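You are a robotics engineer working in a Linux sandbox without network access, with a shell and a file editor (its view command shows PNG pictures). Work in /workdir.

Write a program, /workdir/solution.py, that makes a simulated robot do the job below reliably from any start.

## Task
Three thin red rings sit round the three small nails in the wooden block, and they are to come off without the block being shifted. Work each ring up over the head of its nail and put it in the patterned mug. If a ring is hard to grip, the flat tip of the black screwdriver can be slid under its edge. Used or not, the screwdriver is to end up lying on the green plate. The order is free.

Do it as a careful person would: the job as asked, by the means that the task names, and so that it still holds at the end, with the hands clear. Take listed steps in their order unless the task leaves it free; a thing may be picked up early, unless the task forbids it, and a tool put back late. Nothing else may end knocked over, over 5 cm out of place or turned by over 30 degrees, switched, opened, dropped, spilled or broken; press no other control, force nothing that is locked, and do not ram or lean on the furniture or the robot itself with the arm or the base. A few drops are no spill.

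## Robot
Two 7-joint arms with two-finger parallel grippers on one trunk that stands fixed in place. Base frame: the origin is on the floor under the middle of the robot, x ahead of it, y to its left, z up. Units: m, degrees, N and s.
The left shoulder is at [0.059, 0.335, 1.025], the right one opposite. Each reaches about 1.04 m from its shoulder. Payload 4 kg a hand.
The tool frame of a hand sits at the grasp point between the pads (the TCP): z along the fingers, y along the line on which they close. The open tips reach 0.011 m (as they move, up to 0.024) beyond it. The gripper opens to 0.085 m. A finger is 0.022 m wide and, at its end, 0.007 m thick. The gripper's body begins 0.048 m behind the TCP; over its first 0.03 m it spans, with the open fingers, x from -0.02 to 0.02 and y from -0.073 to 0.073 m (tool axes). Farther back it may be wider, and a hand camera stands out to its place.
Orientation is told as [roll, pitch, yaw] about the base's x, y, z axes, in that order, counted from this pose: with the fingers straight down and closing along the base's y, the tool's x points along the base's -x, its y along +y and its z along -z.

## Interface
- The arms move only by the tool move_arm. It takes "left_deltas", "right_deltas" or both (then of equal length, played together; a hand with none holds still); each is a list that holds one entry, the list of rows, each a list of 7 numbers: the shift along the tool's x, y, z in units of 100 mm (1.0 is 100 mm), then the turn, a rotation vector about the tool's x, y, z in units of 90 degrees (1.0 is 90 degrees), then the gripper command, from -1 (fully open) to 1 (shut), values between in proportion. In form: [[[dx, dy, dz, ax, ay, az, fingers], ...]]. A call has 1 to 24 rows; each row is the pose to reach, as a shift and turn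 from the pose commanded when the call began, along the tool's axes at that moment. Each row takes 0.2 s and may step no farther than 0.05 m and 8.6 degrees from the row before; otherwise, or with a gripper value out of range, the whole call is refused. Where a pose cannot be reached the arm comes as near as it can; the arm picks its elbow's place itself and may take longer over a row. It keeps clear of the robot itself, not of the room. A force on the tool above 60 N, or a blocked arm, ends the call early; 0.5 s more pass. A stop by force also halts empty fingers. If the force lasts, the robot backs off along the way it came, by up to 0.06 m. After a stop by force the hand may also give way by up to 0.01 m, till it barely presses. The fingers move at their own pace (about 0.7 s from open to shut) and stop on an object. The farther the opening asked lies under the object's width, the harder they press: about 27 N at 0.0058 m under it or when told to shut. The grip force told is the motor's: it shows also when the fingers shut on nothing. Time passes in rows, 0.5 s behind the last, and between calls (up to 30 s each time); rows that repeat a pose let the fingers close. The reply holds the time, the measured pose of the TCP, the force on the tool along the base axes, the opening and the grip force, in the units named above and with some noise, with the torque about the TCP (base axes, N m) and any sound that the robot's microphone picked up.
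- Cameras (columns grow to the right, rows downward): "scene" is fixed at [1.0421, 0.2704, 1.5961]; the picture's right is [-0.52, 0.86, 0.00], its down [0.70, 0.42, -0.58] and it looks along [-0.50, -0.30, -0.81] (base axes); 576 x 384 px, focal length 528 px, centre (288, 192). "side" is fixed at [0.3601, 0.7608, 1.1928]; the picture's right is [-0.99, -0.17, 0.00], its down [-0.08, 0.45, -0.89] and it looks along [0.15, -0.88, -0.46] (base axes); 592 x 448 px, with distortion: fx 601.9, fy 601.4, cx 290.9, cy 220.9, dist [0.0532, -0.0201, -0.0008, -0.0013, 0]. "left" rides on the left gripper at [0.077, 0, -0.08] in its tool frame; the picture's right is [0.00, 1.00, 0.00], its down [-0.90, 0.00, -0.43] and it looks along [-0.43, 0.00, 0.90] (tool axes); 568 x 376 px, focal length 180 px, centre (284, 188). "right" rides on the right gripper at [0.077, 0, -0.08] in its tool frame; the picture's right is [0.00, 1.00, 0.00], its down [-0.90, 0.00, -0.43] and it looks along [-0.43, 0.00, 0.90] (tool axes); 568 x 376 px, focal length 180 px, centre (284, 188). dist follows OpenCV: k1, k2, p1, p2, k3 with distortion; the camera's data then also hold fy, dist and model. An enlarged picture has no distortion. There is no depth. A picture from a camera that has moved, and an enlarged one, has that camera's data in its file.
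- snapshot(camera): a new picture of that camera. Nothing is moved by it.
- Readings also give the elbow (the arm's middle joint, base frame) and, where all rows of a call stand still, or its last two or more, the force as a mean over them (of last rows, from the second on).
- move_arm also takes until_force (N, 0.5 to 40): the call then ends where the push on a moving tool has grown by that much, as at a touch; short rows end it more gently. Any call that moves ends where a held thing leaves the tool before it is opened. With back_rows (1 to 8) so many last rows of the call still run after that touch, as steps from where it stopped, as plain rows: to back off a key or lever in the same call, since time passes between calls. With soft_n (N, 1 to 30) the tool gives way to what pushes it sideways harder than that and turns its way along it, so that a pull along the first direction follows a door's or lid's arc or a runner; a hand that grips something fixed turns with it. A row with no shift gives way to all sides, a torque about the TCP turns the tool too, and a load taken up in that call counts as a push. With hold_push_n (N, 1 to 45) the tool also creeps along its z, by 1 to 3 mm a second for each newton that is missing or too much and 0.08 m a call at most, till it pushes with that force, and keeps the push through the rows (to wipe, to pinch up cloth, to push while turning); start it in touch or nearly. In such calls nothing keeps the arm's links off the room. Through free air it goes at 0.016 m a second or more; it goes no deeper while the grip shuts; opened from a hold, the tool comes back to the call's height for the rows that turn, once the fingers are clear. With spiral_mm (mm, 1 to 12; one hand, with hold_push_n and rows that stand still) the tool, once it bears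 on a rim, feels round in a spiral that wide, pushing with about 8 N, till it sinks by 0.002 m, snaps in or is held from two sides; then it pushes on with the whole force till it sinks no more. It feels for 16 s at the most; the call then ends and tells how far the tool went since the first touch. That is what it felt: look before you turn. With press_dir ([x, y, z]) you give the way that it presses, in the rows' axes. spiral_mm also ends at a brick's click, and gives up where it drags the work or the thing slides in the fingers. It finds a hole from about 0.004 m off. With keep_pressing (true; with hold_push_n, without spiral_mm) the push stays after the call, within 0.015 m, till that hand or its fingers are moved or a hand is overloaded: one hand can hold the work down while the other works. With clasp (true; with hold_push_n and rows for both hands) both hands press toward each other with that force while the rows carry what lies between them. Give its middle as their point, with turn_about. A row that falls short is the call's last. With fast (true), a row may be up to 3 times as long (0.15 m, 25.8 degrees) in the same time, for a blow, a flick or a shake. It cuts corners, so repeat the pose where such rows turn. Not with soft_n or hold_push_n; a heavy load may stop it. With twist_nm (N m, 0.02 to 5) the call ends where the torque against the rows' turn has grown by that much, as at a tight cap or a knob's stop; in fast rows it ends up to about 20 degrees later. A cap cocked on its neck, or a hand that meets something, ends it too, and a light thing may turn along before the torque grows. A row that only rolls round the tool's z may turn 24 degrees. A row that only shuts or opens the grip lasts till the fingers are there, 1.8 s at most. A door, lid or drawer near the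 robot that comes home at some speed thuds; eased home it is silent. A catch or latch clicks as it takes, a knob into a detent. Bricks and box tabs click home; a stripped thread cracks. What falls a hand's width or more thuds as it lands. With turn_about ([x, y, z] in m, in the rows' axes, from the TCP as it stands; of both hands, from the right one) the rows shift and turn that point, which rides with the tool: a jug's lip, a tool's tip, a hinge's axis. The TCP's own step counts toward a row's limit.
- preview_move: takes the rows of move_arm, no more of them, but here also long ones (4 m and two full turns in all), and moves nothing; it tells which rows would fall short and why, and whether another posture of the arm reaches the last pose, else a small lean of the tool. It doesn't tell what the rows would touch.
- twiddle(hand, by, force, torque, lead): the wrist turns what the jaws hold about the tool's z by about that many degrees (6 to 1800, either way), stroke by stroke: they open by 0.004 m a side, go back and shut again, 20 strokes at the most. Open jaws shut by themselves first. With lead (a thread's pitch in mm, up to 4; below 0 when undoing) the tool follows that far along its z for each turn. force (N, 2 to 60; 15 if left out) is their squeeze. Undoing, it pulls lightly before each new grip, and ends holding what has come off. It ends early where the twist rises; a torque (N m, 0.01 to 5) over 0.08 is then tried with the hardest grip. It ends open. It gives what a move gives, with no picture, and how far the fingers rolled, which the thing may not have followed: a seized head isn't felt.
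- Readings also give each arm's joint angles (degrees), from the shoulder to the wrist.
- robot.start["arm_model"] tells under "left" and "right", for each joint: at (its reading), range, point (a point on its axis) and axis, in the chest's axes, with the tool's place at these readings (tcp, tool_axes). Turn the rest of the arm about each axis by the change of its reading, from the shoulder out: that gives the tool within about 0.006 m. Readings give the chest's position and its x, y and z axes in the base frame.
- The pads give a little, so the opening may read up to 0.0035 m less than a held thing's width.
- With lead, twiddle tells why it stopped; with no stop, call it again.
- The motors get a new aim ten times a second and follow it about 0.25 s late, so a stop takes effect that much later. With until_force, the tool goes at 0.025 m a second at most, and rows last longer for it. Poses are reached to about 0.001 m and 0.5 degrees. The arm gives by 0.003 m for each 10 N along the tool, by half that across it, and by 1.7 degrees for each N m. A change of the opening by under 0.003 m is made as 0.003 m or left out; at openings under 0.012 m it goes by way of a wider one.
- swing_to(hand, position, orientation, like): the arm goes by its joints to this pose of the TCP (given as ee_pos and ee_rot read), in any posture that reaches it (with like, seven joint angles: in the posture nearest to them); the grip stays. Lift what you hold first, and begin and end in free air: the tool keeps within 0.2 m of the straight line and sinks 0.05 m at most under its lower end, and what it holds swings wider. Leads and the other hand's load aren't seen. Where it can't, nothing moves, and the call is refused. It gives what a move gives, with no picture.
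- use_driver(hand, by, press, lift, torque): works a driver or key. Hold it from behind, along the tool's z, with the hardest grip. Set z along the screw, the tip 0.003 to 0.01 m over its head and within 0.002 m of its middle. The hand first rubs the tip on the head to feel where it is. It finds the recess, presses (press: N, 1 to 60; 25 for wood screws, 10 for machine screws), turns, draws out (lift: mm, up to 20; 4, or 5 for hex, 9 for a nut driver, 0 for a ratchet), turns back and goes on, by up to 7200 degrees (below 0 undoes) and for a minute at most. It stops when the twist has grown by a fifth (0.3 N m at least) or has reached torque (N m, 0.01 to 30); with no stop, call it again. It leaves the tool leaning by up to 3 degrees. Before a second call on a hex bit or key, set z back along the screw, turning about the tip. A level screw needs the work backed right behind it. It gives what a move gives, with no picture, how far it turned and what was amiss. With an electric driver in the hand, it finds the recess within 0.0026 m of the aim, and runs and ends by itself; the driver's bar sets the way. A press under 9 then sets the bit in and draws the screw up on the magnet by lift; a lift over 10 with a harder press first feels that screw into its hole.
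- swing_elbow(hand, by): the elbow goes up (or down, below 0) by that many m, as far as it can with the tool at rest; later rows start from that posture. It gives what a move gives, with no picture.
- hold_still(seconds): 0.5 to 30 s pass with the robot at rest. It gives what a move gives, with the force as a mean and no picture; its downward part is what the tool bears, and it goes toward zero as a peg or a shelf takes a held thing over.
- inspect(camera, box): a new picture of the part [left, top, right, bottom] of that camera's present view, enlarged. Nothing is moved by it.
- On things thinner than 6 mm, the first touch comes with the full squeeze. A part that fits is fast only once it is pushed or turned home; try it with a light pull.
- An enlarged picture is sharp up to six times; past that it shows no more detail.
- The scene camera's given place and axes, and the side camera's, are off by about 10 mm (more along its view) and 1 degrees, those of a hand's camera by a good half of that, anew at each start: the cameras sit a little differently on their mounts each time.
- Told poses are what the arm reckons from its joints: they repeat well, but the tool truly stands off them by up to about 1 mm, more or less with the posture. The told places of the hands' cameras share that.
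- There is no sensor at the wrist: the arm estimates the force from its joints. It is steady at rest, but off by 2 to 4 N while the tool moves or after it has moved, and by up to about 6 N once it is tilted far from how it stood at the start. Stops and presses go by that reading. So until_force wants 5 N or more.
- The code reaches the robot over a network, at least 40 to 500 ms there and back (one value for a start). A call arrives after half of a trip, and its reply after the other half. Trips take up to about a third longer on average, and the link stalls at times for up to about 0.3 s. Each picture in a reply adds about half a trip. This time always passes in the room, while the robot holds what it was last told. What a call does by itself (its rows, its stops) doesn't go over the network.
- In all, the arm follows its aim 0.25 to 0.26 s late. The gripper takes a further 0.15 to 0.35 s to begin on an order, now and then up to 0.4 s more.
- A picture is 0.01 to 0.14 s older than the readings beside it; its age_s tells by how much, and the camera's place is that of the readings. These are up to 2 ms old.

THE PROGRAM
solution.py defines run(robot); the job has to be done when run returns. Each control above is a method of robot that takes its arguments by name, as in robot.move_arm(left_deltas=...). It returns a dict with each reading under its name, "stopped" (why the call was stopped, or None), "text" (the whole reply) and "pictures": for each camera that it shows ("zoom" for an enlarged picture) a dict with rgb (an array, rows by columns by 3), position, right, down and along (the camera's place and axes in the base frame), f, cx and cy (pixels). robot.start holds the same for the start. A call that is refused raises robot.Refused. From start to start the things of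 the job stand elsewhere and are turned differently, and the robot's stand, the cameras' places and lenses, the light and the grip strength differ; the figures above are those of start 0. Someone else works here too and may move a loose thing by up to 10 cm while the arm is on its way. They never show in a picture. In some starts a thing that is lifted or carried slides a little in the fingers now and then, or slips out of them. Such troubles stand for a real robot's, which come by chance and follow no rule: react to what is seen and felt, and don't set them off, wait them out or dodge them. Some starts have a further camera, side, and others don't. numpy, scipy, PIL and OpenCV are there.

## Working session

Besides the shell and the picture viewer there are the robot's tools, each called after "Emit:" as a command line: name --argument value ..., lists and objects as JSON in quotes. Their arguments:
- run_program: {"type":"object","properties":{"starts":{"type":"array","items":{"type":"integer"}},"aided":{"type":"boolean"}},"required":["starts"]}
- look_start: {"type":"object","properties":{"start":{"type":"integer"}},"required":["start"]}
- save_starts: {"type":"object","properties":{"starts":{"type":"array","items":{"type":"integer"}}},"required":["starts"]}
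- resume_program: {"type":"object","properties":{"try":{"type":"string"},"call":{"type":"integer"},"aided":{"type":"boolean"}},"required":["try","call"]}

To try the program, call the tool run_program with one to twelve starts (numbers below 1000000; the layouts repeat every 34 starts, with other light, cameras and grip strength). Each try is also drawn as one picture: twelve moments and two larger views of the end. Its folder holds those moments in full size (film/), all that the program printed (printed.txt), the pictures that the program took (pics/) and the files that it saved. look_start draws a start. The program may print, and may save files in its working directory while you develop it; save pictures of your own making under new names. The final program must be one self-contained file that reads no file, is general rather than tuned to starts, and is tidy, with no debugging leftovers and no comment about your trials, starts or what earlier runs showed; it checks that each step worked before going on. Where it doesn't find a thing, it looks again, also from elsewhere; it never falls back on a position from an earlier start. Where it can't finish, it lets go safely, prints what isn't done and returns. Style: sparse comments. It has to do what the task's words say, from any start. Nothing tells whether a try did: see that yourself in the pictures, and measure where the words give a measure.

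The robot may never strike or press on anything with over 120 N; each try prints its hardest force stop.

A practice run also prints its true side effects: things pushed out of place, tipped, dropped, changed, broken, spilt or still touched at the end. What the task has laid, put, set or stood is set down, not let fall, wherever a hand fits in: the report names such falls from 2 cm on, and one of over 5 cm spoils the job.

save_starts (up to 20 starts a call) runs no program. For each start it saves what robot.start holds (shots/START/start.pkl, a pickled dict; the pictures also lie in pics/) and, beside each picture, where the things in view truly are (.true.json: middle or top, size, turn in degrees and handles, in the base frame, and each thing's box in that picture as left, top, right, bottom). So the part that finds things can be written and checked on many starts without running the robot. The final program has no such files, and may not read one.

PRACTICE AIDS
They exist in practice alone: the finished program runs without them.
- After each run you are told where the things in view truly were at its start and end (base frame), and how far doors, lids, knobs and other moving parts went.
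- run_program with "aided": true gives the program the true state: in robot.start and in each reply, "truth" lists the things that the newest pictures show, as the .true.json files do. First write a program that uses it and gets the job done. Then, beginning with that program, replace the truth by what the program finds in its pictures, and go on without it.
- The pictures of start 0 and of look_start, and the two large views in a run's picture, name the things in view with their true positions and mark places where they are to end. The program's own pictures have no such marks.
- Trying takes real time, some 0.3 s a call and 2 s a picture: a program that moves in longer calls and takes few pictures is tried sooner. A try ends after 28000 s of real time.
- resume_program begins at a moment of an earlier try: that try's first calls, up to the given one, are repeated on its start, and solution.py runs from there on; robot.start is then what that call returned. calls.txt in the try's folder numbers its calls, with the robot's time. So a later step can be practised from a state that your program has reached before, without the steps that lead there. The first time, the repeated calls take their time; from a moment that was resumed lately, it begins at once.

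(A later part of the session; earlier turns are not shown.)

```bash
cd /workdir && cat src/b_vision.py
```

```text
class View:
    """A picture with its camera; `fix` (shift, rotation vector) corrects the told camera pose."""

    def __init__(self, picture, fix=None, hand=()):
        self.picture = picture
        self.f = picture["f"]
        self.centre = np.array([picture["cx"], picture["cy"]]) - 0.5
        self.eye, self.axes = camera_pose(picture, np.zeros(6) if fix is None else fix)
        rgb = np.asarray(picture["rgb"], np.float32)
        r, g, b = cv2.split(np.log(cv2.GaussianBlur(rgb, (0, 0), 0.7) + 8))
        self.light = (r + g + b) / 3
        self.red = np.minimum(r - 2 * g + b, r - g - 0.2)
        self.green = g - r
        self.grey = b - r
        self.hidden = np.zeros(r.shape, np.uint8)
        for part in hand:
            corners = np.clip(self.project(part), -2e4, 2e4).astype(np.int32)
            cv2.fillConvexPoly(self.hidden, cv2.convexHull(corners), 1)

    def project(self, points):
        local = (points - self.eye) @ self.axes
        return self.centre + self.f * local[..., :2] / np.maximum(local[..., 2:], 1e-3)

    def ray(self, pixel):
        return np.append((pixel - self.centre) / self.f, 1.0)

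    def onto(self, pixel, z):
        return hit_level(self.eye, self.axes @ self.ray(pixel), z)

    def grain(self, point):
        """The size of a pixel at this point."""
        return max((point - self.eye) @ self.axes[:, 2], 0.02) / self.f

    def sample(self, field, points, blur=0.0):
        """A field's values at a 2-D array of points; NaN where they are not in sight."""
        sigma = min(blur / self.grain(points.reshape(-1, 3).mean(axis=0)), 4.0)
        if sigma > 0.4:
            field = cv2.GaussianBlur(field, (0, 0), sigma)
        field = np.where(self.hidden, np.nan, field).astype(np.float32)
        return cv2.remap(field, self.project(points).astype(np.float32), None, cv2.INTER_LINEAR,
                         borderMode=cv2.BORDER_CONSTANT, borderValue=np.nan)

    def red_blobs(self):
        """Centre and width, in pixels, of each red patch."""
        mask = ((self.red > 0.08) & (self.hidden == 0)).astype(np.uint8)
        mask = cv2.morphologyEx(mask, cv2.MORPH_CLOSE, np.ones((3, 3), np.uint8))
        blobs = []
        for contour in cv2.findContours(mask, cv2.RETR_EXTERNAL, cv2.CHAIN_APPROX_NONE)[0]:
            centre, radius = cv2.minEnclosingCircle(contour)
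            if len(contour) >= 8:
                blobs.append((np.array(centre), 2 * radius + 1))
        return blobs


def camera_pose(picture, fix):
    axes = np.column_stack([picture["right"], picture["down"], picture["along"]])
    eye = np.asarray(picture["position"]) + axes @ fix[:3]
    return eye, axes @ Rotation.from_rotvec(fix[3:]).as_matrix()


def hit_level(eye, direction, z):
    return eye + direction * (z - eye[2]) / min(direction[2], -1e-3)


def circle(radius, n=32, thickness=0.0):
    return Outline(radius * spokes(n), spokes(n), thickness)


def block_outline():
    normals = np.repeat(spokes(4).round(), [6, 14, 6, 14], axis=0)
    along = np.concatenate([np.linspace(-0.9, 0.9, n) for n in (6, 14, 6, 14)])
    points = normals + np.cross(UP, normals) * along[:, None]
    return Outline(points * [BLOCK_L / 2, BLOCK_W / 2, 0], normals, BLOCK_H)


class Grid:
    """A level patch of a view, on which the contrast between pairs of offsets is scored."""

    def __init__(self, view, field, centre, half, margin, step):
        self.step, self.pad = step, int(np.ceil(margin / step)) + 1
        n = int(np.ceil(half / step))
        ticks = np.arange(-n - self.pad, n + self.pad + 1) * step
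        x, y = np.meshgrid(ticks, ticks, indexing="ij")
        points = centre + np.stack([x, y, 0 * x], axis=-1)
        self.values = view.sample(field, points, blur=step / 2)
        self.points = points[self.pad:-self.pad, self.pad:-self.pad]

    def at(self, offset):
        i, j = np.rint(offset[:2] / self.step).astype(int) + self.pad
        return self.values[i:i + len(self.points), j:j + len(self.points)]

    def contrast(self, high, low, full, either_way=False):
        """Mean of high minus low, with `full` contrast counting 1 and unseen pairs 0."""
        total = 0.0
        for a, b in zip(high, low):
            d = np.clip((self.at(a) - self.at(b)) / full, -1, 1)
            total = total + np.where(d == d, np.abs(d) if either_way else d, 0)
        return total / len(high)

    def edge(self, outline, gap, full, yaw=0.0):
        inner, outer = ((outline.points + d * outline.normals) @ turn(yaw).T for d in (-gap, gap))
        return self.contrast(inner, outer, full)

    def best(self, score):
        index = np.unravel_index(np.argmax(score), score.shape)
        return self.points[index], score[index]


def fit_outline(view, field, outline, p, reach, least, yaw=0.0):
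    """Snap an outline to the edge where the field falls off outward by at least `least`."""
    p = np.array(p, float)
    step = max(reach / 12, view.grain(p) / 2)
    growth = 0.0
    for shrink in (1.0, 1.0, 0.6):
        n = max(int(reach * shrink / step), 3) + 3
        arms, normals = outline.points @ turn(yaw).T, outline.normals @ turn(yaw).T
        # The far half of a slab's silhouette is its top edge, the near half its foot.
        lift = np.outer(np.sign(np.sum(normals * (p + arms - view.eye), axis=1)) * outline.thickness / 2, UP)
        steps = np.arange(-n, n + 1) * step
        rays = (p + arms + lift)[:, None] + normals[:, None] * (growth + steps)[:, None]
        values = view.sample(field, rays, blur=step / 2)
        fall = np.nan_to_num(values[:, :-4] - values[:, 4:])
        peak = np.clip(fall.argmax(axis=1), 1, fall.shape[1] - 2)
        before, top, after = (fall[np.arange(len(fall)), peak + k] for k in (-1, 0, 1))
        between = np.clip((after - before) / np.maximum(4 * top - 2 * (before + after), 1e-6), -1, 1)
        offsets = growth + steps[peak + 2] + between * step
        seen = (top > least) & (before != 0) & (after != 0)
        if seen.sum() < 8:
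            return Fit(p, yaw, growth, 0.0)
        lever = np.cross(arms, normals)[:, 2]
        design = np.column_stack([normals[:, :2], lever / 0.05, np.ones(len(arms))])
        tolerance = max(reach / 6, view.grain(p))
        weights = seen.astype(float)
        for scale in (4, 2, 1, 1, 0.5, 0.5):
            lhs = design.T * weights
            change = np.linalg.solve(lhs @ design + np.diag([0.01, 0.01, 0.01, 1]), lhs @ offsets)
            misfit = offsets - design @ change
            weights = seen / (1 + (misfit / (scale * tolerance)) ** 2) ** 2
        p[:2] += change[:2]
        yaw += np.degrees(change[2] / 0.05)
        growth = change[3]
    return Fit(p, yaw, growth, np.mean(seen & (np.abs(misfit) < tolerance)))


def find_ring_row(view):
    """Three evenly spaced rings in a level line; their known spacing gives the distance."""
    best, row = 0.08, None
    for trio in combinations(sorted(view.red_blobs(), key=lambda b: -b[1])[:20], 3):
        rays = np.array([view.onto(pixel, view.eye[2] - 1) - view.eye for pixel, _ in trio])
        order = np.argsort(norm(rays - rays.mean(axis=0), axis=1))[[1, 0, 2]]
        rays, widths = rays[order], np.array([width for _, width in trio])[order]
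        length = max(norm(rays[2] - rays[0]), 1e-6)
        points = view.eye + rays * 2 * NAIL_PITCH / length
        sizes = widths * [view.grain(p) for p in points] / (2 * RING_R)
        error = norm(rays[1] - (rays[0] + rays[2]) / 2) / length
        if error < best and 0.6 < sizes.min() and sizes.max() < 1.6:
            best, row = error, points
    return row


def find_ring(view, near, search):
    step = max(0.0006, search / 40)
    grid = Grid(view, view.red, near, search, RING_R + 0.004, step)
    score = grid.edge(circle(RING_R, 24), 0.0025, 0.5) - 0.1 * apart(grid.points, near) / search
    fit = fit_outline(view, view.red, circle(RING_R, 40, RING_H), grid.best(score)[0], 0.003, 0.08)
    return fit if fit.support > 0.45 and abs(fit.growth) < 0.003 else None


def find_nail_head(view, near, search):
    grid = Grid(view, view.grey, near, search, HEAD_R + 0.002, 0.0004)
    p, score = grid.best(grid.edge(circle(HEAD_R, 24), 0.0012, 0.4))
    fit = fit_outline(view, view.grey, circle(HEAD_R, 24, 0.001), p, 0.0015, 0.08)
    return fit.p if score > 0.35 and fit.support > 0.5 and abs(fit.growth) < 0.001 else None


def block_scores(view, near, search, step):
    grid = Grid(view, -view.grey, near, search, 0.16, step)
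    return grid, np.max([grid.edge(block_outline(), 0.012, 0.4, yaw) for yaw in range(0, 180, 6)], axis=0)


def find_block(view, near, search):
    grid = Grid(view, -view.grey, near, search, 0.16, 0.004)
    p, _, yaw = max((grid.best(grid.edge(block_outline(), 0.012, 0.4, yaw)) + (yaw,)
                     for yaw in range(0, 180, 4)), key=lambda found: found[1])
    fit = fit_outline(view, -view.grey, block_outline(), p - UP * BLOCK_H / 2, 0.018, 0.12, yaw)
    good = fit.support > 0.5 and abs(fit.growth) < 0.004
    return fit._replace(p=at_height(fit.p, near[2])) if good else None


def plate_scores(view, near, search, step):
    grid = Grid(view, view.green, near, search, PLATE_R + 0.01, step)
    return grid, grid.edge(circle(PLATE_R), 0.008, 0.2)


def find_plate(view, near, search):
    grid, score = plate_scores(view, near, search, 0.004)
    fit = fit_outline(view, view.green, circle(PLATE_R, 60), grid.best(score)[0], 0.012, 0.05)
    return fit if fit.support > 0.35 and abs(fit.growth) < 0.007 else None


def mug_scores(view, near, search, step):
    grid = Grid(view, view.light, near, search, MUG_R + 0.008, step)
    rim = spokes(24) * (MUG_R + MUG_BORE) / 2
    score = 0.6 * grid.contrast(rim, spokes(24) * 0.025, 0.3)
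    score += 0.2 * grid.contrast(rim, spokes(24) * 0.012, 0.6)
    score += 0.2 * grid.contrast(rim, spokes(24) * (MUG_R + 0.005), 0.15)
    return grid, score


def find_mug(view, near, search):
    grid, score = mug_scores(view, near, search, 0.0015)
    p, score = grid.best(score)
    fit = fit_outline(view, -view.light, circle(MUG_BORE, 48), p, 0.004, 0.05)
    return fit if score > 0.4 and fit.support > 0.5 and abs(fit.growth) < 0.002 else None


def edge_directions(view, *patch):
    """A grid of complex numbers: twice the angle of the local slope, with a size near 1 at a sharp edge."""
    power, square = 0.04 ** 2, 0j
    for field in (view.light, 2 * view.green, 2 * view.grey):
        grid = Grid(view, field, *patch)
        dx, dy = np.gradient(grid.values)
        slope = np.nan_to_num(dx + 1j * dy)
        power, square = power + np.abs(slope) ** 2, square + slope ** 2
    grid.values = (gaussian_filter(square, 0.8) / gaussian_filter(power, 0.8)).astype(np.complex64)
    return grid


def driver_matches(view, near, search, step, yaws):
    """For each yaw, the score of a dark handle with sharp sides and butt, and a thin shaft in line."""
    patch = near, search, DRIVER_TIP, step
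    edges, dark = edge_directions(view, *patch), Grid(view, -view.light, *patch)
    on_handle, on_shaft = np.linspace(-0.036, 0.05, 9), np.linspace(0.068, 0.158, 8)

    def row(x, y):
        return np.column_stack(np.broadcast_arrays(x, y, 0.0)) @ turn(yaw).T

    def across(points):
        return -(sum(map(edges.at, points)) * np.complex64(np.exp(-2j * np.radians(yaw)))).real / len(points)

    for yaw in yaws:
        # Seen at a slant, a round thing covers more of the level plane.
        slant = np.abs((near - view.eye) @ turn(yaw)) / (view.eye - near)[2]
        sides = np.hypot(1, slant[1]) * np.array([-1, 1])
        handle = [across(row(on_handle, side * np.interp(on_handle, *HANDLE_PROFILE))) for side in sides]
        shaft = [across(row(on_shaft, side * 0.0028)) for side in sides]
        step_across = dark.contrast(row(on_shaft[1::2], -0.008), row(on_shaft[1::2], 0.008), 0.5, True)
        cues = [np.minimum(*handle), np.minimum(*shaft) - 0.3 * step_across,
                -across(row(HANDLE_PROFILE[0][0] - 0.009 * slant[0], [-0.006, 0, 0.006])),
                dark.contrast(row(on_handle[1::2], 0), row([0.085, 0.085, 0.11, 0.11], [-0.014, 0.014] * 2), 0.4)]
        yield edges, 0.7 * np.mean(cues, axis=0) + 0.3 * np.min(cues, axis=0)


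def driver_scores(view, near, search, step):
    grids, scores = zip(*driver_matches(view, near, search, step, range(0, 360, 6)))
    return grids[0], np.max(scores, axis=0)


def find_driver(view, near, search):
    p, yaw = near, 0.0
    for reach, step, turns in ((search, 0.002, np.arange(-180, 180, 3)), (0.025, 0.001, np.arange(-4, 4.5, 0.5))):
        found = [grid.best(score) for grid, score in driver_matches(view, p, reach, step, yaw + turns)]
        index = np.argmax([score for _, score in found])
        (p, score), yaw = found[index], yaw + turns[index]
    return Fit(p, yaw, 0.0, score) if score > 0.5 else None


BLOCK = Kind("block", BLOCK_H, 0.15, block_scores, find_block)
PLATE = Kind("plate", PLATE_H, PLATE_R, plate_scores, find_plate)
MUG = Kind("mug", MUG_H, MUG_R, mug_scores, find_mug)
DRIVER = Kind("screwdriver", HANDLE_R, DRIVER_TIP, driver_scores, find_driver)


def likely_places(kind, views, near, search=0.48, count=3):
    """Where several views agree on a thing, best first."""
    step, total = 0.004, 0.0
    for view in views:
        grid, score = kind.scores(view, near, search, step)
        score = np.maximum(score, 0).astype(np.float32) ** 2
        total = total + cv2.dilate(score, np.ones((7, 7), np.uint8))
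    total = cv2.GaussianBlur(total, (0, 0), 2) / (1 + (apart(grid.points, near) / 0.35) ** 2)
    places = []
    for _ in range(count):
        places.append(grid.best(total)[0])
        total[apart(grid.points, places[-1]) < 0.07] = 0
    return places


def solve_mount(sightings, rings):
    """The correction to a hand camera's pose, and the rings' places, from (view, pixel, ring) triples."""
    def places(x):
        return np.column_stack([x[7:].reshape(-1, 2), np.full(len(rings), x[6])])

    def residuals(x):
        points = places(x)
        misses = [x[:6] / 0.012, [(apart(points[0], points[2]) - 2 * NAIL_PITCH) / 0.001]]
        for view, pixel, index in sightings:
            eye, axes = camera_pose(view.picture, x[:6])
            local = (points[index] - eye) @ axes
            misses.append((local - view.ray(pixel) * local[2])[:2] / 0.0004)
        return np.concatenate(misses)

    result = least_squares(residuals, np.r_[np.zeros(6), rings[0, 2], rings[:, :2].ravel()], x_scale=0.01)
    return result.x[:6], places(result.x), 0.0004 * np.abs(result.fun[7:]).max()
```

```bash
cd /workdir && cat src/c_arm.py src/d_bench.py
```

```text
class Arm:
    def __init__(self, robot, name):
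        self.robot, self.name = robot, name
        self.read(robot.start)
        model = robot.start["arm_model"][name]
        self.shoulder = np.add(robot.start["chest position"], model["point"][1])
        self.roll_sign = np.sign(model["axis"][6][2])
        self.lens = robot.start["pictures"][name]
        eye, axes = camera_pose(self.lens, np.zeros(6))
        self.mount = Pose((eye - self.pose.p) @ self.pose.R, self.pose.R.T @ axes)
        self.fix = None
        self.opening = MAX_OPENING
        self.load = None

    def read(self, reply):
        R = turn(*reply[f"{self.name}_ee_rot"][::-1]) @ DOWN
        self.pose = Pose(np.array(reply[f"{self.name}_ee_pos"]), R)
        self.width = reply[f"{self.name}_grip_width"]
        self.roll = reply[f"{self.name}_joint angles"][6]
        return reply

    def view(self, picture):
        hand = [placed(part, self.pose) for part in hand_parts(min(self.width, MAX_OPENING))]
        return View(picture, self.fix, hand)

    def look(self, centre=None, half=0.0):
        """The hand camera's whole view, or its enlargement of a level square about `centre`."""
        if centre is None:
            return self.view(self.robot.snapshot(camera=self.name)["pictures"][self.name])
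        axes = self.pose.R @ self.mount.R
        told = dict(zip(("right", "down", "along"), axes.T), position=placed(self.mount.p, self.pose))
        pixels = View({**self.lens, **told}, self.fix).project(centre + half * spokes(16))
        size = np.array(self.lens["rgb"].shape[1::-1])
        low, high = np.clip(pixels.min(axis=0), 0, size), np.clip(pixels.max(axis=0), 0, size)
        extent = np.maximum(high - low, 64)
        low = np.clip((low + high - extent) / 2, 0, size - extent)
        box = [int(v) for v in np.append(low, low + extent)]
        return self.view(self.robot.inspect(camera=self.name, box=box)["pictures"]["zoom"])

    def wrist(self, pose):
        return backed(pose, WRIST_LENGTH).p - self.shoulder

    def twist(self, pose):
        return stance_of(pose.R)[0] - heading(self.wrist(pose))

    def roll_at(self, pose):
        """Roughly where the last joint would stand at this pose."""
        return wrap(self.roll + self.roll_sign * (self.twist(pose) - self.twist(self.pose)))

    def effort(self, poses):
        """A cost for going through these poses; infinite beyond the arm's range."""
        spans = [norm(self.wrist(pose)) for pose in poses]
        slack = min(min(spans) - WRIST_RANGE[0], WRIST_RANGE[1] - max(spans))
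        if slack < 0:
            return np.inf
        rolls = np.array([self.roll] + [self.roll_at(pose) for pose in poses])
        spare = ROLL_RANGE - np.abs(rolls[1:]).max()
        if spare < 0:
            return np.inf
        return np.abs(np.diff(rolls)).sum() / 200 + max(0, 1 - spare / 30) + max(0, 0.4 - slack / 0.04)

    def route(self, poses, step):
        """Small steps through the poses, turning the way round that the last joint allows."""
        steps = []
        for a, b in zip([self.pose] + poses, poses):
            start = stance_of(a.R)
            change = stance_of(b.R) - start
            swing = wrap(heading(self.wrist(b)) - heading(self.wrist(a)))
            change[0] = self.roll_sign * (self.roll_at(b) - self.roll_at(a)) + swing
            n = int(max(norm(b.p - a.p) / step, norm(change) / 7)) + 1
            steps += [Pose(a.p + t * (b.p - a.p), facing(start + t * change))
                      for t in np.linspace(0, 1, n + 1)[1:]]
        return steps

    def rows(self, poses):
        p, R = self.pose
        grip = 1 - 2 * self.opening / MAX_OPENING
        rows = [[*(pose.p - p) @ R * 10, *Rotation.from_matrix(R.T @ pose.R).as_rotvec(degrees=True) / 90,
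                 grip] for pose in poses]
        return {f"{self.name}_deltas": [np.array(rows).tolist()]}

    def can_follow(self, poses):
        steps = self.route(poses, 0.03)
        reply = self.robot.preview_move(**self.rows(steps[::-(len(steps) // 24 + 1)][::-1]))
        return "every row is in reach" in reply["text"]

    def move(self, poses, step=0.04, guard=None):
        """Go through the poses. With a guard force, stop at a touch and tell whether there was one."""
        steps = self.route(poses, step)
        options = {"until_force": guard} if guard else {}
        for first in range(0, len(steps), 23):
            reply = self.read(self.robot.move_arm(**self.rows(steps[first:first + 23]), **options))
            if guard and "as much as was asked" in (reply["stopped"] or ""):
                return True
            if reply["stopped"]:
                raise Setback(f"the {self.name} arm stopped: {reply['stopped']}")
            goal = steps[:first + 23][-1]
            if norm(goal.p - self.pose.p) > 0.006 or angle_between(goal.R, self.pose.R) > 2.5:
                raise Setback(f"the {self.name} arm fell short")
        return False

    def set_fingers(self, opening):
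        self.opening = opening
        self.read(self.robot.move_arm(**self.rows([self.pose] * 3)))

    def grips(self):
        """Whether something keeps the fingers apart."""
        return self.width > max(self.opening + 0.0015, 0.015)

    def check_load(self):
        if self.load and not self.grips():
            raise Setback(f"the {self.load} slipped out of the fingers")


def disc_distance(points, centre, radius, top):
    return np.hypot(np.maximum(apart(points, centre) - radius, 0), np.maximum(points[:, 2] - top, 0))


class Bench:
    """What is known of the things on the table, and the choice of hand poses among them."""

    def __init__(self):
        self.table = 0.0
        self.places = {}

    @property
    def cruise(self):
        """A height of the TCP at which the hand passes over all the job's things."""
        return self.table + BLOCK_H + 0.078

    def set_block(self, rings):
        self.table = rings[0, 2] - RING_H / 2 - BLOCK_H
        self.places[BLOCK] = Fit(rings.mean(axis=0), heading(rings[2] - rings[0]))

    def spot(self, kind):
        p = self.places[kind].p
        return at_height(p, (self.ground(p) if kind is DRIVER else self.table) + kind.height)

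    def frame(self, kind):
        return Pose(self.spot(kind), turn(self.places[kind].yaw))

    def nails(self):
        return placed(np.outer([-1, 0, 1], [NAIL_PITCH, 0, 0]), self.frame(BLOCK))

    def ground(self, p):
        return self.table + np.interp(apart(p, self.places[PLATE].p), *PLATE_PROFILE, right=0.0)

    def off_block(self, points):
        top, R = self.frame(BLOCK)
        half = np.array([BLOCK_L, BLOCK_W, BLOCK_H]) / 2
        return norm(np.maximum(np.abs((points - top) @ R + half * UP) - half, 0), axis=-1)

    def ring_place(self, view, pixel):
        """Where a ring seen at this pixel lies: on the block, the plate or the table."""
        p = view.onto(pixel, self.table + BLOCK_H + RING_H / 2)
        if self.off_block(p) > RING_H:
            for _ in range(3):
                p = view.onto(pixel, self.ground(p) + RING_H / 2)
        return p

    def clearance(self, points, ignore):
        points = points[points[:, 2] < self.cruise]
        mug, (grip, R) = self.spot(MUG), self.frame(DRIVER)
        gaps = [self.off_block(points), disc_distance(points, mug, MUG_R, mug[2]),
                disc_distance(points, mug, MUG_R + 0.03, mug[2] - 0.01)]
        gaps += [disc_distance(points, nail, HEAD_R, nail[2] + NAIL_H) for nail in self.nails()]
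        over_plate = apart(points, self.places[PLATE].p) < PLATE_R + 0.003
        if ignore is not DRIVER:
            local = (points - grip) @ R
            along = np.clip(local[:, 0], HANDLE_PROFILE[0][0], DRIVER_TIP)
            gaps.append(norm(local - np.outer(along, [1, 0, 0]), axis=1)
                        - np.interp(along, *HANDLE_PROFILE, right=0.004))
        gaps.append(np.where(over_plate, points[:, 2] - self.ground(points), 1.0))
        return np.min(gaps, initial=1.0)

    def known_room(self, arm):
        """Half-planes bounding the area spanned by the shoulder and the things: beyond it may be a wall."""
        corners = [placed(block_outline().points, self.frame(BLOCK)), self.spot(MUG) + MUG_R * spokes(8),
                   self.spot(PLATE) + PLATE_R * spokes(16), arm.shoulder + 0.15 * spokes(6),
                   self.spot(DRIVER) + 0.05 * spokes(6)]
        return ConvexHull(np.vstack(corners)[:, :2]).equations

    def transit(self, arm, poses):
        """Up, across and down to the first pose, then straight on through the others."""
        if apart(arm.pose.p, poses[0].p) < 0.03:
            return poses
        z = min(max(arm.pose.p[2], poses[0].p[2]), self.cruise)
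        low = [pose for pose in (arm.pose, poses[0]) if pose.p[2] < z - 0.005]
        return [raised_to(pose, z) for pose in low] + poses

    def choose(self, arm, options, body, ignore=None):
        """Of (cost, poses) options, the best that the arm can follow with room around `body`."""
        room = self.known_room(arm)
        queue = [(cost + arm.effort(poses), i, False, poses) for i, (cost, poses) in enumerate(options)]
        queue = [entry for entry in queue if np.isfinite(entry[0])]
        heapq.heapify(queue)
        refused = []
        while queue and len(refused) < 12:
            cost, i, weighed, poses = heapq.heappop(queue)
            if any(angle_between(R, poses[-1].R) < 10 for R in refused):
                continue
            way = self.transit(arm, poses)
            if weighed:
                if arm.can_follow(way):
                    return poses
                refused.append(poses[-1].R)
                continue
            end = placed(body, poses[-1])
            gap = self.clearance(end, ignore)
            if gap > 0.002:
                gap = self.clearance(np.vstack([placed(body, pose) for pose in arm.route(way, 0.02)]), ignore)
            if gap > 0.002:
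                outside = (end[:, :2] @ room[:, :2].T + room[:, 2]).max()
                cost += max(0, 0.008 - gap) / 0.002 + max(0, outside) / 0.03
                heapq.heappush(queue, (cost, i, True, poses))
        raise Setback(f"the {arm.name} arm has no clear way")

    def vantage(self, arm, point, z, stance=None):
        """A pose at height z from which the hand camera sees the point."""
        options = []
        for option in product(range(-180, 180, 20), range(-32, 33, 8), range(-32, 33, 8)):
            if norm(option[1:]) > 36:
                continue
            R = facing(option)
            off = np.subtract(option, option[:1] + (0, 0) if stance is None else stance)
            pose = backed_to(Pose(point - 0.045 * R[:, 0], R), z)
            options.append((abs(wrap(off[0])) / 20 + norm(off[1:]) / 8, [pose]))
        return self.choose(arm, options, hand_points(arm.width))

    def rest_plan(self, arm):
        """A pose high up in front of the arm's own shoulder."""
        options = [(abs(x - 0.33) / 0.05 + lean / 15,
                    [Pose(at_height(arm.shoulder + [x, 0, 0], self.table + 0.385), facing((yaw, lean, 0)))])
                   for x, yaw, lean in product((0.33, 0.39), range(-180, 180, 20), (0, 15))]
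        return self.choose(arm, options, hand_points(arm.width))

    def ring_plan(self, arm, ring):
        """Poses over a ring and just short of the surface under it, with both fingertips level."""
        fingers, options = hand_points(RING_OPEN), []
        for yaw, pitch in product(range(0, 360, 10), (0, 3, -3, 6, -6, 10, -10, 15, -15, 22, -22)):
            R = turn(yaw, pitch) @ DOWN
            pinch = np.array([-0.005 * np.clip(pitch / 10, -1, 1), 0, tip_reach(2 * RING_R)])
            z = ring[2] - RING_H / 2 + 0.008 - (fingers @ R[2]).min()
            p = ring - R @ pinch
            options.append((abs(pitch) / 5, [Pose(at_height(p, self.cruise), R), Pose(at_height(p, z), R)]))
        return self.choose(arm, options, fingers)

    def mug_plan(self, arm):
        """Poses with the mug in full view, and with the fingertips just above its mouth."""
        mouth, options = self.spot(MUG), []
        for yaw, pitch in product(range(0, 360, 10), range(-24, 25, 4)):
            R = turn(yaw, pitch) @ DOWN
            centre = mouth - 0.006 * R[:, 2]
            hover = backed_to(Pose(centre - 0.025 * R[:, 0], R), self.cruise)
            options.append((abs(pitch) / 8, [hover, Pose(at_height(centre, mouth[2] + 0.038), R)]))
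        return self.choose(arm, options, hand_points(arm.width))

    def driver_plan(self, arm):
        """Poses over the handle and astride it, the fingertips as deep as the table allows."""
        (grip, level), fingers, options = self.frame(DRIVER), hand_points(DRIVER_OPEN), []
        for flip, roll, pitch in product((0, 180), range(-30, 31, 3), range(-40, 41, 5)):
            R = level @ turn(flip, 0, roll) @ turn(0, pitch) @ DOWN
            pose = backed_to(Pose(grip, R), grip[2] - HANDLE_R + 0.0035 - (fingers @ R[2]).min())
            depth = tip_reach(2 * HANDLE_R) - norm(pose.p - grip)
            if depth > 0.001:
                cost = max(0, 0.012 - depth) / 0.003 + abs(roll) / 15 + abs(pitch) / 15
                options.append((cost, [backed_to(pose, self.cruise), pose]))
        return self.choose(arm, options, fingers, DRIVER)

    def plate_plan(self, arm, held):
        """A low way round the block to the plate for a screwdriver that sits at `held` in the tool frame."""
        along, options = self.frame(BLOCK).R[:, 0], []
        for yaw, roll, pitch in product(range(0, 360, 15), range(-20, 21, 5), (0, -4)):
            R = turn(yaw, pitch, roll) @ held.R.T
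            p = self.spot(PLATE) - DRIVER_OFFSET * turn(yaw)[:, 0]
            ready = Pose(at_height(p, self.table + DRIVER_REST + 0.014) - R @ held.p, R)
            if not np.isfinite(arm.effort([ready])):
                continue
            for rise, share in ((0.026, 0.0), (0.026, 0.7), (0.026, 1.0), (0.06, 0.0), (0.115, 0.0)):
                hover = shifted(ready, rise * UP)
                corner = arm.pose.p + share * along * (along @ (hover.p - arm.pose.p))
                cost = abs(roll) / 8 + abs(pitch) / 4 + share / 2 + rise / 0.03
                options.append((cost, [Pose(at_height(corner, hover.p[2]), arm.pose.R), hover, ready]))
        body = np.vstack([hand_points(arm.width), placed(driver_points(), held)])
        return self.choose(arm, options, body, DRIVER)

    def driver_on_plate(self):
        ends = placed(np.outer([-0.03, DRIVER_MIDDLE, DRIVER_TIP - 0.03], [1, 0, 0]), self.frame(DRIVER))
        return np.all(apart(ends, self.spot(PLATE)) < [PLATE_R, PLATE_R / 2, PLATE_R + 0.01])
```

```bash
cd /workdir && cat src/e_job.py src/z_dev.py
```

```text
class Job:
    def __init__(self, robot):
        self.robot = robot
        self.arms = [Arm(robot, name) for name in ("left", "right")]
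        self.bench = Bench()
        self.held = None
        self.rings = []
        self.delivered = 0

    def take_stock(self):
        """Rough places of all the things, from the views that the robot has at hand."""
        bench = self.bench
        for shift in ((0, 0, 0), (0, 0, 0), (0.08, -0.12, 0), (-0.16, 0, 0), (0, 0.24, 0)):
            for arm in self.arms:
                if any(shift) and arm.can_follow([shifted(arm.pose, shift)]):
                    arm.move([shifted(arm.pose, shift)])
            views = [arm.look() for arm in self.arms] + [self.scene_view()]
            rows = [row for row in map(find_ring_row, views) if row is not None]
            if rows:
                break
        else:
            raise Setback("the rings on the block were not found")
        bench.set_block(min(rows, key=lambda row: sum(norm(row[1] - other[1]) for other in rows)))
        for kind in (PLATE, MUG, DRIVER):
            near = at_height(bench.spot(BLOCK), bench.table + kind.height)
            bench.places[kind] = Fit(likely_places(kind, views, near)[0])

    def scene_view(self):
        return View(self.robot.snapshot(camera="scene")["pictures"]["scene"])

    def use_arm_for(self, *points):
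        """Take the arm that is nearest to these points, with the other one out of its way."""
        usable = [arm for arm in self.arms if arm.fix is not None or self.delivered == 0]
        self.arm = min(usable, key=lambda arm: max(apart(points, arm.shoulder)))
        self.park(self.arms[self.arm is self.arms[0]])
        if self.arm.fix is None:
            self.calibrate()

    def park(self, arm):
        self.rise(arm)
        if apart(arm.pose.p, arm.shoulder + [0.36, 0, 0]) > 0.04 or arm.pose.p[2] < self.bench.table + 0.37:
            with suppress(Setback):
                arm.move(self.bench.rest_plan(arm))

    def rise(self, arm):
        if arm.pose.p[2] < self.bench.cruise - 0.005:
            ways = [backed_to(arm.pose, self.bench.cruise)], [raised_to(arm.pose, self.bench.cruise)]
            arm.move(min(ways, key=arm.effort), 0.02)

    def go(self, poses):
        self.arm.move(self.bench.transit(self.arm, poses), 0.025 if self.arm.load else 0.04)
        self.arm.check_load()

    def calibrate(self):
        """Find how the hand camera really sits, from four views of the three rings."""
        arm, bench = self.arm, self.bench
        views = [self.see_ring_row()]
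        rings = bench.nails() + UP * RING_H / 2
        azimuth = heading(rings[1] - arm.shoulder)
        way = -np.sign(arm.roll) * arm.roll_sign
        first = arm.twist(arm.pose) + azimuth + way * max(abs(arm.roll) - 135, 0)
        for k in range(3):
            # The lean swings against the yaw, so that each view tilts the hand in another way.
            stance = (first + 70 * k * way, *(18 * turn(azimuth - 60 * (k - 1) * way)[:2, 0]))
            self.go(bench.vantage(arm, rings[1], rings[1, 2] + 0.11, stance))
            views.append(arm.look(rings[1], NAIL_PITCH + 0.05))
        fix = None
        for search in (0.03, 0.005):
            sightings = []
            for view, (index, ring) in product([View(v.picture, fix) for v in views], enumerate(rings)):
                fit = find_ring(view, ring, search)
                if fit and fit.support > 0.6:
                    sightings.append((view, view.project(fit.p), index))
            if len(sightings) < 9:
                raise Setback("too few rings were seen to calibrate the hand camera")
            fix, rings, miss = solve_mount(sightings, rings)
        if miss > 0.002:
            raise Setback("the views of the rings disagree")
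        arm.fix = fix
        bench.set_block(rings)
        self.rings = list(rings)

    def see_ring_row(self):
        for _ in self.outlooks(self.bench.spot(BLOCK)):
            view = self.arm.look(self.bench.spot(BLOCK), 0.22)
            row = find_ring_row(view)
            if row is not None:
                self.bench.set_block(row)
                return view
        raise Setback("the three rings were not seen from above")

    def outlooks(self, point):
        """Move the hand camera high over a point, then over places around the block."""
        bench, arm = self.bench, self.arm
        self.rise(arm)
        around = bench.spot(BLOCK) + 0.17 * spokes(4) @ bench.frame(BLOCK).R.T
        for target in [point] + sorted(around, key=lambda p: apart(p, point)):
            try:
                poses = bench.vantage(arm, target, bench.table + 0.27)
            except Setback:
                continue
            self.go(poses)
            yield

    def sight(self, kind):
        """Look where a thing was, then as far around as someone may have moved it."""
        for search in (0.02, 0.13):
            near = self.bench.spot(kind)
            fit = kind.find(self.arm.look(near, kind.radius + search + 0.01), near, search)
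            if fit:
                self.bench.places[kind] = fit
                return True
        return False

    def locate(self, kind):
        bench = self.bench
        for _ in self.outlooks(bench.spot(kind)):
            if self.sight(kind):
                return
            near = at_height(bench.spot(BLOCK), bench.table + kind.height)
            for p in likely_places(kind, [self.arm.look(), self.scene_view()], near):
                fit = kind.find(self.arm.look(p, kind.radius + 0.05), p, 0.04)
                if fit:
                    bench.places[kind] = fit
                    return
        raise Setback(f"the {kind.name} was not found")

    def track(self, kind):
        """Find a thing again; tell whether it was seen without moving the hand."""
        if self.sight(kind):
            return True
        self.locate(kind)
        return False

    def check_block(self):
        known = self.bench.places[BLOCK]
        if self.sight(BLOCK) and apart(known.p, self.bench.spot(BLOCK)) < 0.008:
            self.bench.places[BLOCK] = known

    def close_in(self, plan, look, slack=0.012):
        """Hover as `plan` says until what `look` sees from there no longer changes the plan."""
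        arm, seen = self.arm, False
        for _ in range(5):
            *way, hover, last = plan()
            if seen and norm(hover.p - arm.pose.p) < slack and angle_between(hover.R, arm.pose.R) < 12:
                return hover, last
            self.go(way + [hover])
            seen = look()
        raise Setback("the hand did not settle over its goal")

    def put_driver_on_plate(self):
        bench = self.bench
        if not self.arm.load:
            self.use_arm_for(bench.spot(DRIVER), bench.spot(PLATE))
            if self.driver_is_on_plate():
                return
            self.pick_driver()
        self.lay_driver()
        if not self.driver_is_on_plate():
            raise Setback("the screwdriver does not lie well on the plate")

    def driver_is_on_plate(self):
        self.locate(DRIVER)
        self.track(PLATE)
        return self.bench.driver_on_plate()

    def pick_driver(self):
        arm, bench = self.arm, self.bench
        arm.set_fingers(DRIVER_OPEN)

        def look():
            self.check_block()
            return self.track(DRIVER)

        hover, grasp = self.close_in(lambda: bench.driver_plan(arm), look)
        arm.move([hover])
        if arm.move([backed(grasp, 0.008)], 0.005, guard=8):
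            raise Setback("the fingers met something on the way to the handle")
        if arm.move([backed(grasp, -0.001)], 0.002, guard=6):
            arm.move([backed(arm.pose, 0.0025)])
        arm.set_fingers(0.0)
        if not 0.026 < arm.width < 0.039:
            raise Setback("the handle is not between the fingers")
        arm.load = DRIVER.name
        grip, R = bench.frame(DRIVER)
        x = arm.pose.R.T @ R[:, 0] * [1, 0, 1]
        y = np.array([0, -np.sign(x[0]), 0])
        x /= norm(x)
        self.held = Pose((grip - arm.pose.p) @ arm.pose.R * [1, 0, 1], np.column_stack([x, y, np.cross(x, y)]))
        arm.move([backed(arm.pose, 0.04)], 0.008)
        arm.check_load()

    def lay_driver(self):
        arm, bench = self.arm, self.bench
        _, ready = self.close_in(lambda: bench.plate_plan(arm, self.held), lambda: self.track(PLATE), 0.018)
        if not arm.move([ready], 0.004, guard=6):
            arm.move([shifted(ready, -0.015 * UP)], 0.0015, guard=5)
        arm.check_load()
        self.let_go(DRIVER_OPEN)
        self.rise(arm)

    def let_go(self, opening):
        arm = self.arm
        if arm.load == DRIVER.name:
            self.bench.places[DRIVER] = Fit(placed(self.held.p, arm.pose), heading(arm.pose.R @ self.held.R[:, 0]))
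        arm.set_fingers(opening)
        arm.load = None

    def put_ring_in_mug(self):
        bench = self.bench
        if not self.arm.load:
            self.use_arm_for(*self.rings or [bench.spot(BLOCK)], bench.spot(MUG))
            if not self.rings:
                self.search_rings()
            self.pick_ring()
        self.drop_ring()

    def search_rings(self):
        """Look all round for rings that are not in the mug."""
        arm, bench = self.arm, self.bench
        for _ in self.outlooks(at_height(arm.pose.p, bench.table)):
            self.check_block()
            self.sight(MUG)
            view, mouth = arm.look(), bench.spot(MUG)
            for pixel, width in view.red_blobs():
                p = bench.ring_place(view, pixel)
                in_mug = apart(view.onto(pixel, mouth[2]), mouth) < MUG_R
                if not in_mug and 0.4 < width * view.grain(p) / (2 * RING_R) < 1.6:
                    fit = find_ring(arm.look(p, 0.04), p, 0.015)
                    if fit:
                        self.rings.append(fit.p)
            if self.rings:
                return
        raise Setback("no further ring was found")

    def pick_ring(self):
        arm, bench = self.arm, self.bench
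        ring, *others = sorted(self.rings, key=lambda p: apart(p, bench.spot(MUG)))
        self.rings = []
        arm.set_fingers(RING_OPEN)

        def look():
            fit = find_ring(arm.look(ring, 0.035), ring, 0.015)
            if not fit:
                raise Setback("the ring is not where it was")
            ring[:] = fit.p
            return True

        _, ready = self.close_in(lambda: bench.ring_plan(arm, ring), look)
        arm.move([shifted(ready, 0.035 * UP)], 0.02)
        if arm.move([ready], 0.005, guard=8):
            raise Setback("the fingers met something on the way to the ring")
        if not arm.move([shifted(ready, -0.024 * UP)], 0.002, guard=5):
            raise Setback("the fingers found no surface under the ring")
        arm.move([shifted(arm.pose, 0.001 * UP)])
        arm.set_fingers(RING_GRIP)
        if not RING_GRIP + 0.002 < arm.width < 2 * RING_R + 0.003:
            raise Setback("the ring is not between the fingers")
        arm.load = "ring"
        self.work_over_head(ring)
        self.rings = others

    def work_over_head(self, ring):
        """Lift the gripped ring, centred on its nail if it is round one."""
        arm, centring = self.arm, np.zeros(3)
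        if self.bench.off_block(ring) < RING_H:
            view = arm.look(ring + UP * NAIL_H / 2, 0.03)
            fit = find_ring(view, ring + UP * RING_RIDE, 0.005)
            head = find_nail_head(view, ring + UP * (NAIL_H - RING_H / 2), 0.008)
            if head is not None:
                centring = at_height(head - (fit.p if fit else ring), 0.0)
        start = arm.pose
        arm.move([shifted(start, 0.003 * UP), shifted(start, centring + 0.007 * UP)], 0.002)
        if arm.move([shifted(start, centring + 0.034 * UP)], 0.003, guard=6):
            arm.move([shifted(start, 0.002 * UP)], 0.003, guard=6)
            self.let_go(RING_OPEN)
            raise Setback("the ring caught on the nail's head")
        arm.check_load()

    def drop_ring(self):
        arm, bench = self.arm, self.bench
        self.rise(arm)
        _, ready = self.close_in(lambda: bench.mug_plan(arm), lambda: self.track(MUG))
        arm.move([ready], 0.012)
        arm.move([shifted(ready, -0.043 * UP)], 0.003, guard=5)
        arm.check_load()
        if arm.pose.p[2] > ready.p[2] - 0.03:
            raise Setback("the fingers did not get into the mug")
        self.let_go(RING_RELEASE)
        self.delivered += 1
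        arm.set_fingers(RING_GRIP)
        arm.move([ready], 0.008)
        self.rise(arm)

    def recover(self):
        """After a setback: unless the hand still has its load, free it and get it clear."""
        arm = self.arm
        if not (arm.load and arm.grips()):
            self.let_go(min(arm.width + 0.008, MAX_OPENING) if arm.grips() else arm.opening)
            self.rise(arm)

    def set_down(self):
        """Lower whatever is still in the hand until it rests, and leave it."""
        arm = self.arm
        if arm.load:
            with suppress(Setback):
                arm.move([raised_to(arm.pose, self.bench.table)], 0.004, guard=5)
            self.let_go(arm.width + 0.008)
            self.rise(arm)

    def persist(self, step, tries):
        troubles = (Setback, self.robot.Refused)
        for _ in range(tries):
            try:
                step()
                return True
            except troubles as setback:
                print(f"Setback: {setback}.")
                with suppress(*troubles):
                    self.recover()
        with suppress(*troubles):
            self.set_down()
        return False


def run(robot):
    job = Job(robot)
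    job.take_stock()
    job.persist(job.put_driver_on_plate, 4)
    while job.delivered < 1 and job.persist(job.put_ring_in_mug, 4):
        pass
    job.park(job.arm)


# ---- development hook (not part of the final program) ----
import pickle as _pickle, time as _time, sys as _sys
_LOG = []
_TRUTH_FOR = ('find_driver', 'find_plate', 'find_mug', 'find_block')
import builtins as _b
_F = None
def print(*a, **k):
    global _F
    if _F is None: _F = open("log.txt", "w")
    _b.print(*a, **k, file=_F, flush=True)
    if a and isinstance(a[0], str) and a[0][:1].isupper(): _b.print(f"[{_P.n}]", a[0][:150])
class _Proxy:
    def __init__(s, robot):
        s._r = robot; s.n = 0; s.truth = None; s.last = {t['name']: t for t in robot.start.get('truth') or []}
    def __getattr__(s, k):
        v = getattr(s._r, k)
        if k in ("start", "Refused"): return v
        def call(**kw):
            r = v(**kw); s.n += 1
            if r.get("truth"):
                s.truth = r["truth"]
                for t in s.truth:
                    if t["name"] in ("mug", "plate", "flat screwdriver", "blocking with nails", "kettle"):
                        o = s.last.get(t["name"], t)
                        if apart(o["centre"], t["centre"]) > 0.004 and (t["name"] != "flat screwdriver" or abs(t["centre"][2] - o["centre"][2]) < 0.002 and t["centre"][2] < 0.69):
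                            print(f"MOVED t={r.get('time')} {t['name']} {o['centre']} {o['yaw']} -> {t['centre']} {t['yaw']}")
                        s.last[t["name"]] = t
            if k == "move_arm":
                n = "left" if "left_deltas" in kw else "right"
                print(f"  [{s.n}] t={r['time']} {n[0]} rows={len(kw[n+'_deltas'][0])} g={kw.get('until_force')} p={r[n+'_ee_pos']} r={r[n+'_ee_rot']} F={r[n+'_wrist_force']} w={r[n+'_grip_width']} f={r[n+'_finger_force']} j7={r[n+'_joint angles'][6]}"
                      + (f" STOP {r['stopped'].replace('the force on the tool changed by as much as was asked', 'touch').split(';')[0]}" if r["stopped"] else "") + (" TEXT " + " ".join(l for l in r["text"].splitlines() if "sound" in l.lower() or "heard" in l.lower()) if "sound" in r["text"].lower() or "heard" in r["text"].lower() else ""))
            elif k == "preview_move":
                if "every row is in" not in r["text"]: print(f"  [{s.n}] preview {r['text'][:500]!r}")
            return r
        return call
def _wrap(name):
    f = globals()[name]
    def g(view, near, search):
        t = _time.process_time(); out = f(view, near, search)
        tr = ""
        key = {"find_ring": "hose washer", "find_mug": "mug", "find_plate": "plate", "find_driver": "flat screwdriver", "find_block": "blocking with nails"}.get(name)
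        true = None
        if _P.truth and key and out is not None:
            c = [np.array(t_["centre"]) + {"mug": -0.016, "flat screwdriver": -0.06}.get(key, 0) * turn(t_.get("yaw") or 0)[:, 0] for t_ in _P.truth if t_["name"] == key]
            if c:
                true = min(c, key=lambda p: apart(p, out.p)); tr = f" ERR {np.round((out.p - true)[:2] * 1000, 1)}"
        o = None if out is None else np.round(out, 4) if name == "find_nail_head" else f"{np.round(out.p, 4)} yaw={out.yaw:.1f} gr={out.growth*1000:.1f} sup={out.support:.2f}"
        if _sys._getframe(1).f_code.co_name != "calibrate" or out is None: print(f"  [{_P.n}] {name} s={search} -> {o}{tr} ({_time.process_time()-t:.1f}s)")
        _LOG.append(dict(n=_P.n, name=name, picture=view.picture, eye=view.eye, axes=view.axes, hidden=view.hidden, near=near, search=search, truth=_P.truth, out=None if out is None else tuple(out)))
        if _P.truth and name in _TRUTH_FOR:
            for t_ in _P.truth:
                if t_["name"] == key:
                    p = np.array(t_["centre"]) + {"mug": -0.016, "flat screwdriver": -0.06}.get(key, 0) * turn(t_.get("yaw") or 0)[:, 0]
                    if np.abs(p - near)[:2].max() < search: return Fit(at_height(p, near[2]), t_.get("yaw") or 0, 0, 1)
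            return None
        return out
    globals()[name] = g
    return g
for _n in ("find_ring", "find_nail_head", "find_mug", "find_plate", "find_driver", "find_block"): _wrap(_n)
BLOCK, PLATE, MUG, DRIVER = (k._replace(find=globals()[k.find.__name__]) for k in (BLOCK, PLATE, MUG, DRIVER))
_solve = solve_mount
def solve_mount(s, r):
    out = _solve(s, r); print("  mount", len(s), np.round(out[0][:3] * 1000, 1), np.round(np.degrees(out[0][3:]), 2), "rings", np.round(out[1], 4).tolist(), "miss", round(out[2] * 1000, 2)); return out
def _trace(cls, names):
    for n in names:
        def mk(n, f):
            def g(self, *a, **k):
                t = _time.process_time()
                if cls is Job: print(f"{n} {[getattr(x, 'name', '') for x in a]}")
                out = f(self, *a, **k)
                if cls is Bench: print(f"  {n}: {np.round(out[-1].p, 4)} stance {np.round(stance_of(out[-1].R))} ({_time.process_time()-t:.1f}s)")
                return out
            return g
        setattr(cls, n, mk(n, getattr(cls, n)))
_trace(Job, ["calibrate", "locate", "pick_driver", "lay_driver", "pick_ring", "drop_ring", "search_rings", "recover", "set_down"])
_trace(Bench, ["rest_plan", "vantage", "ring_plan", "mug_plan", "driver_plan", "plate_plan"])
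_run = run
def run(robot):
    global _P
    _P = _Proxy(robot); _P.truth = robot.start.get("truth")
    try:
        _run(_P)
    finally:
        _pickle.dump(_LOG, open("finds.pkl", "wb"))
```

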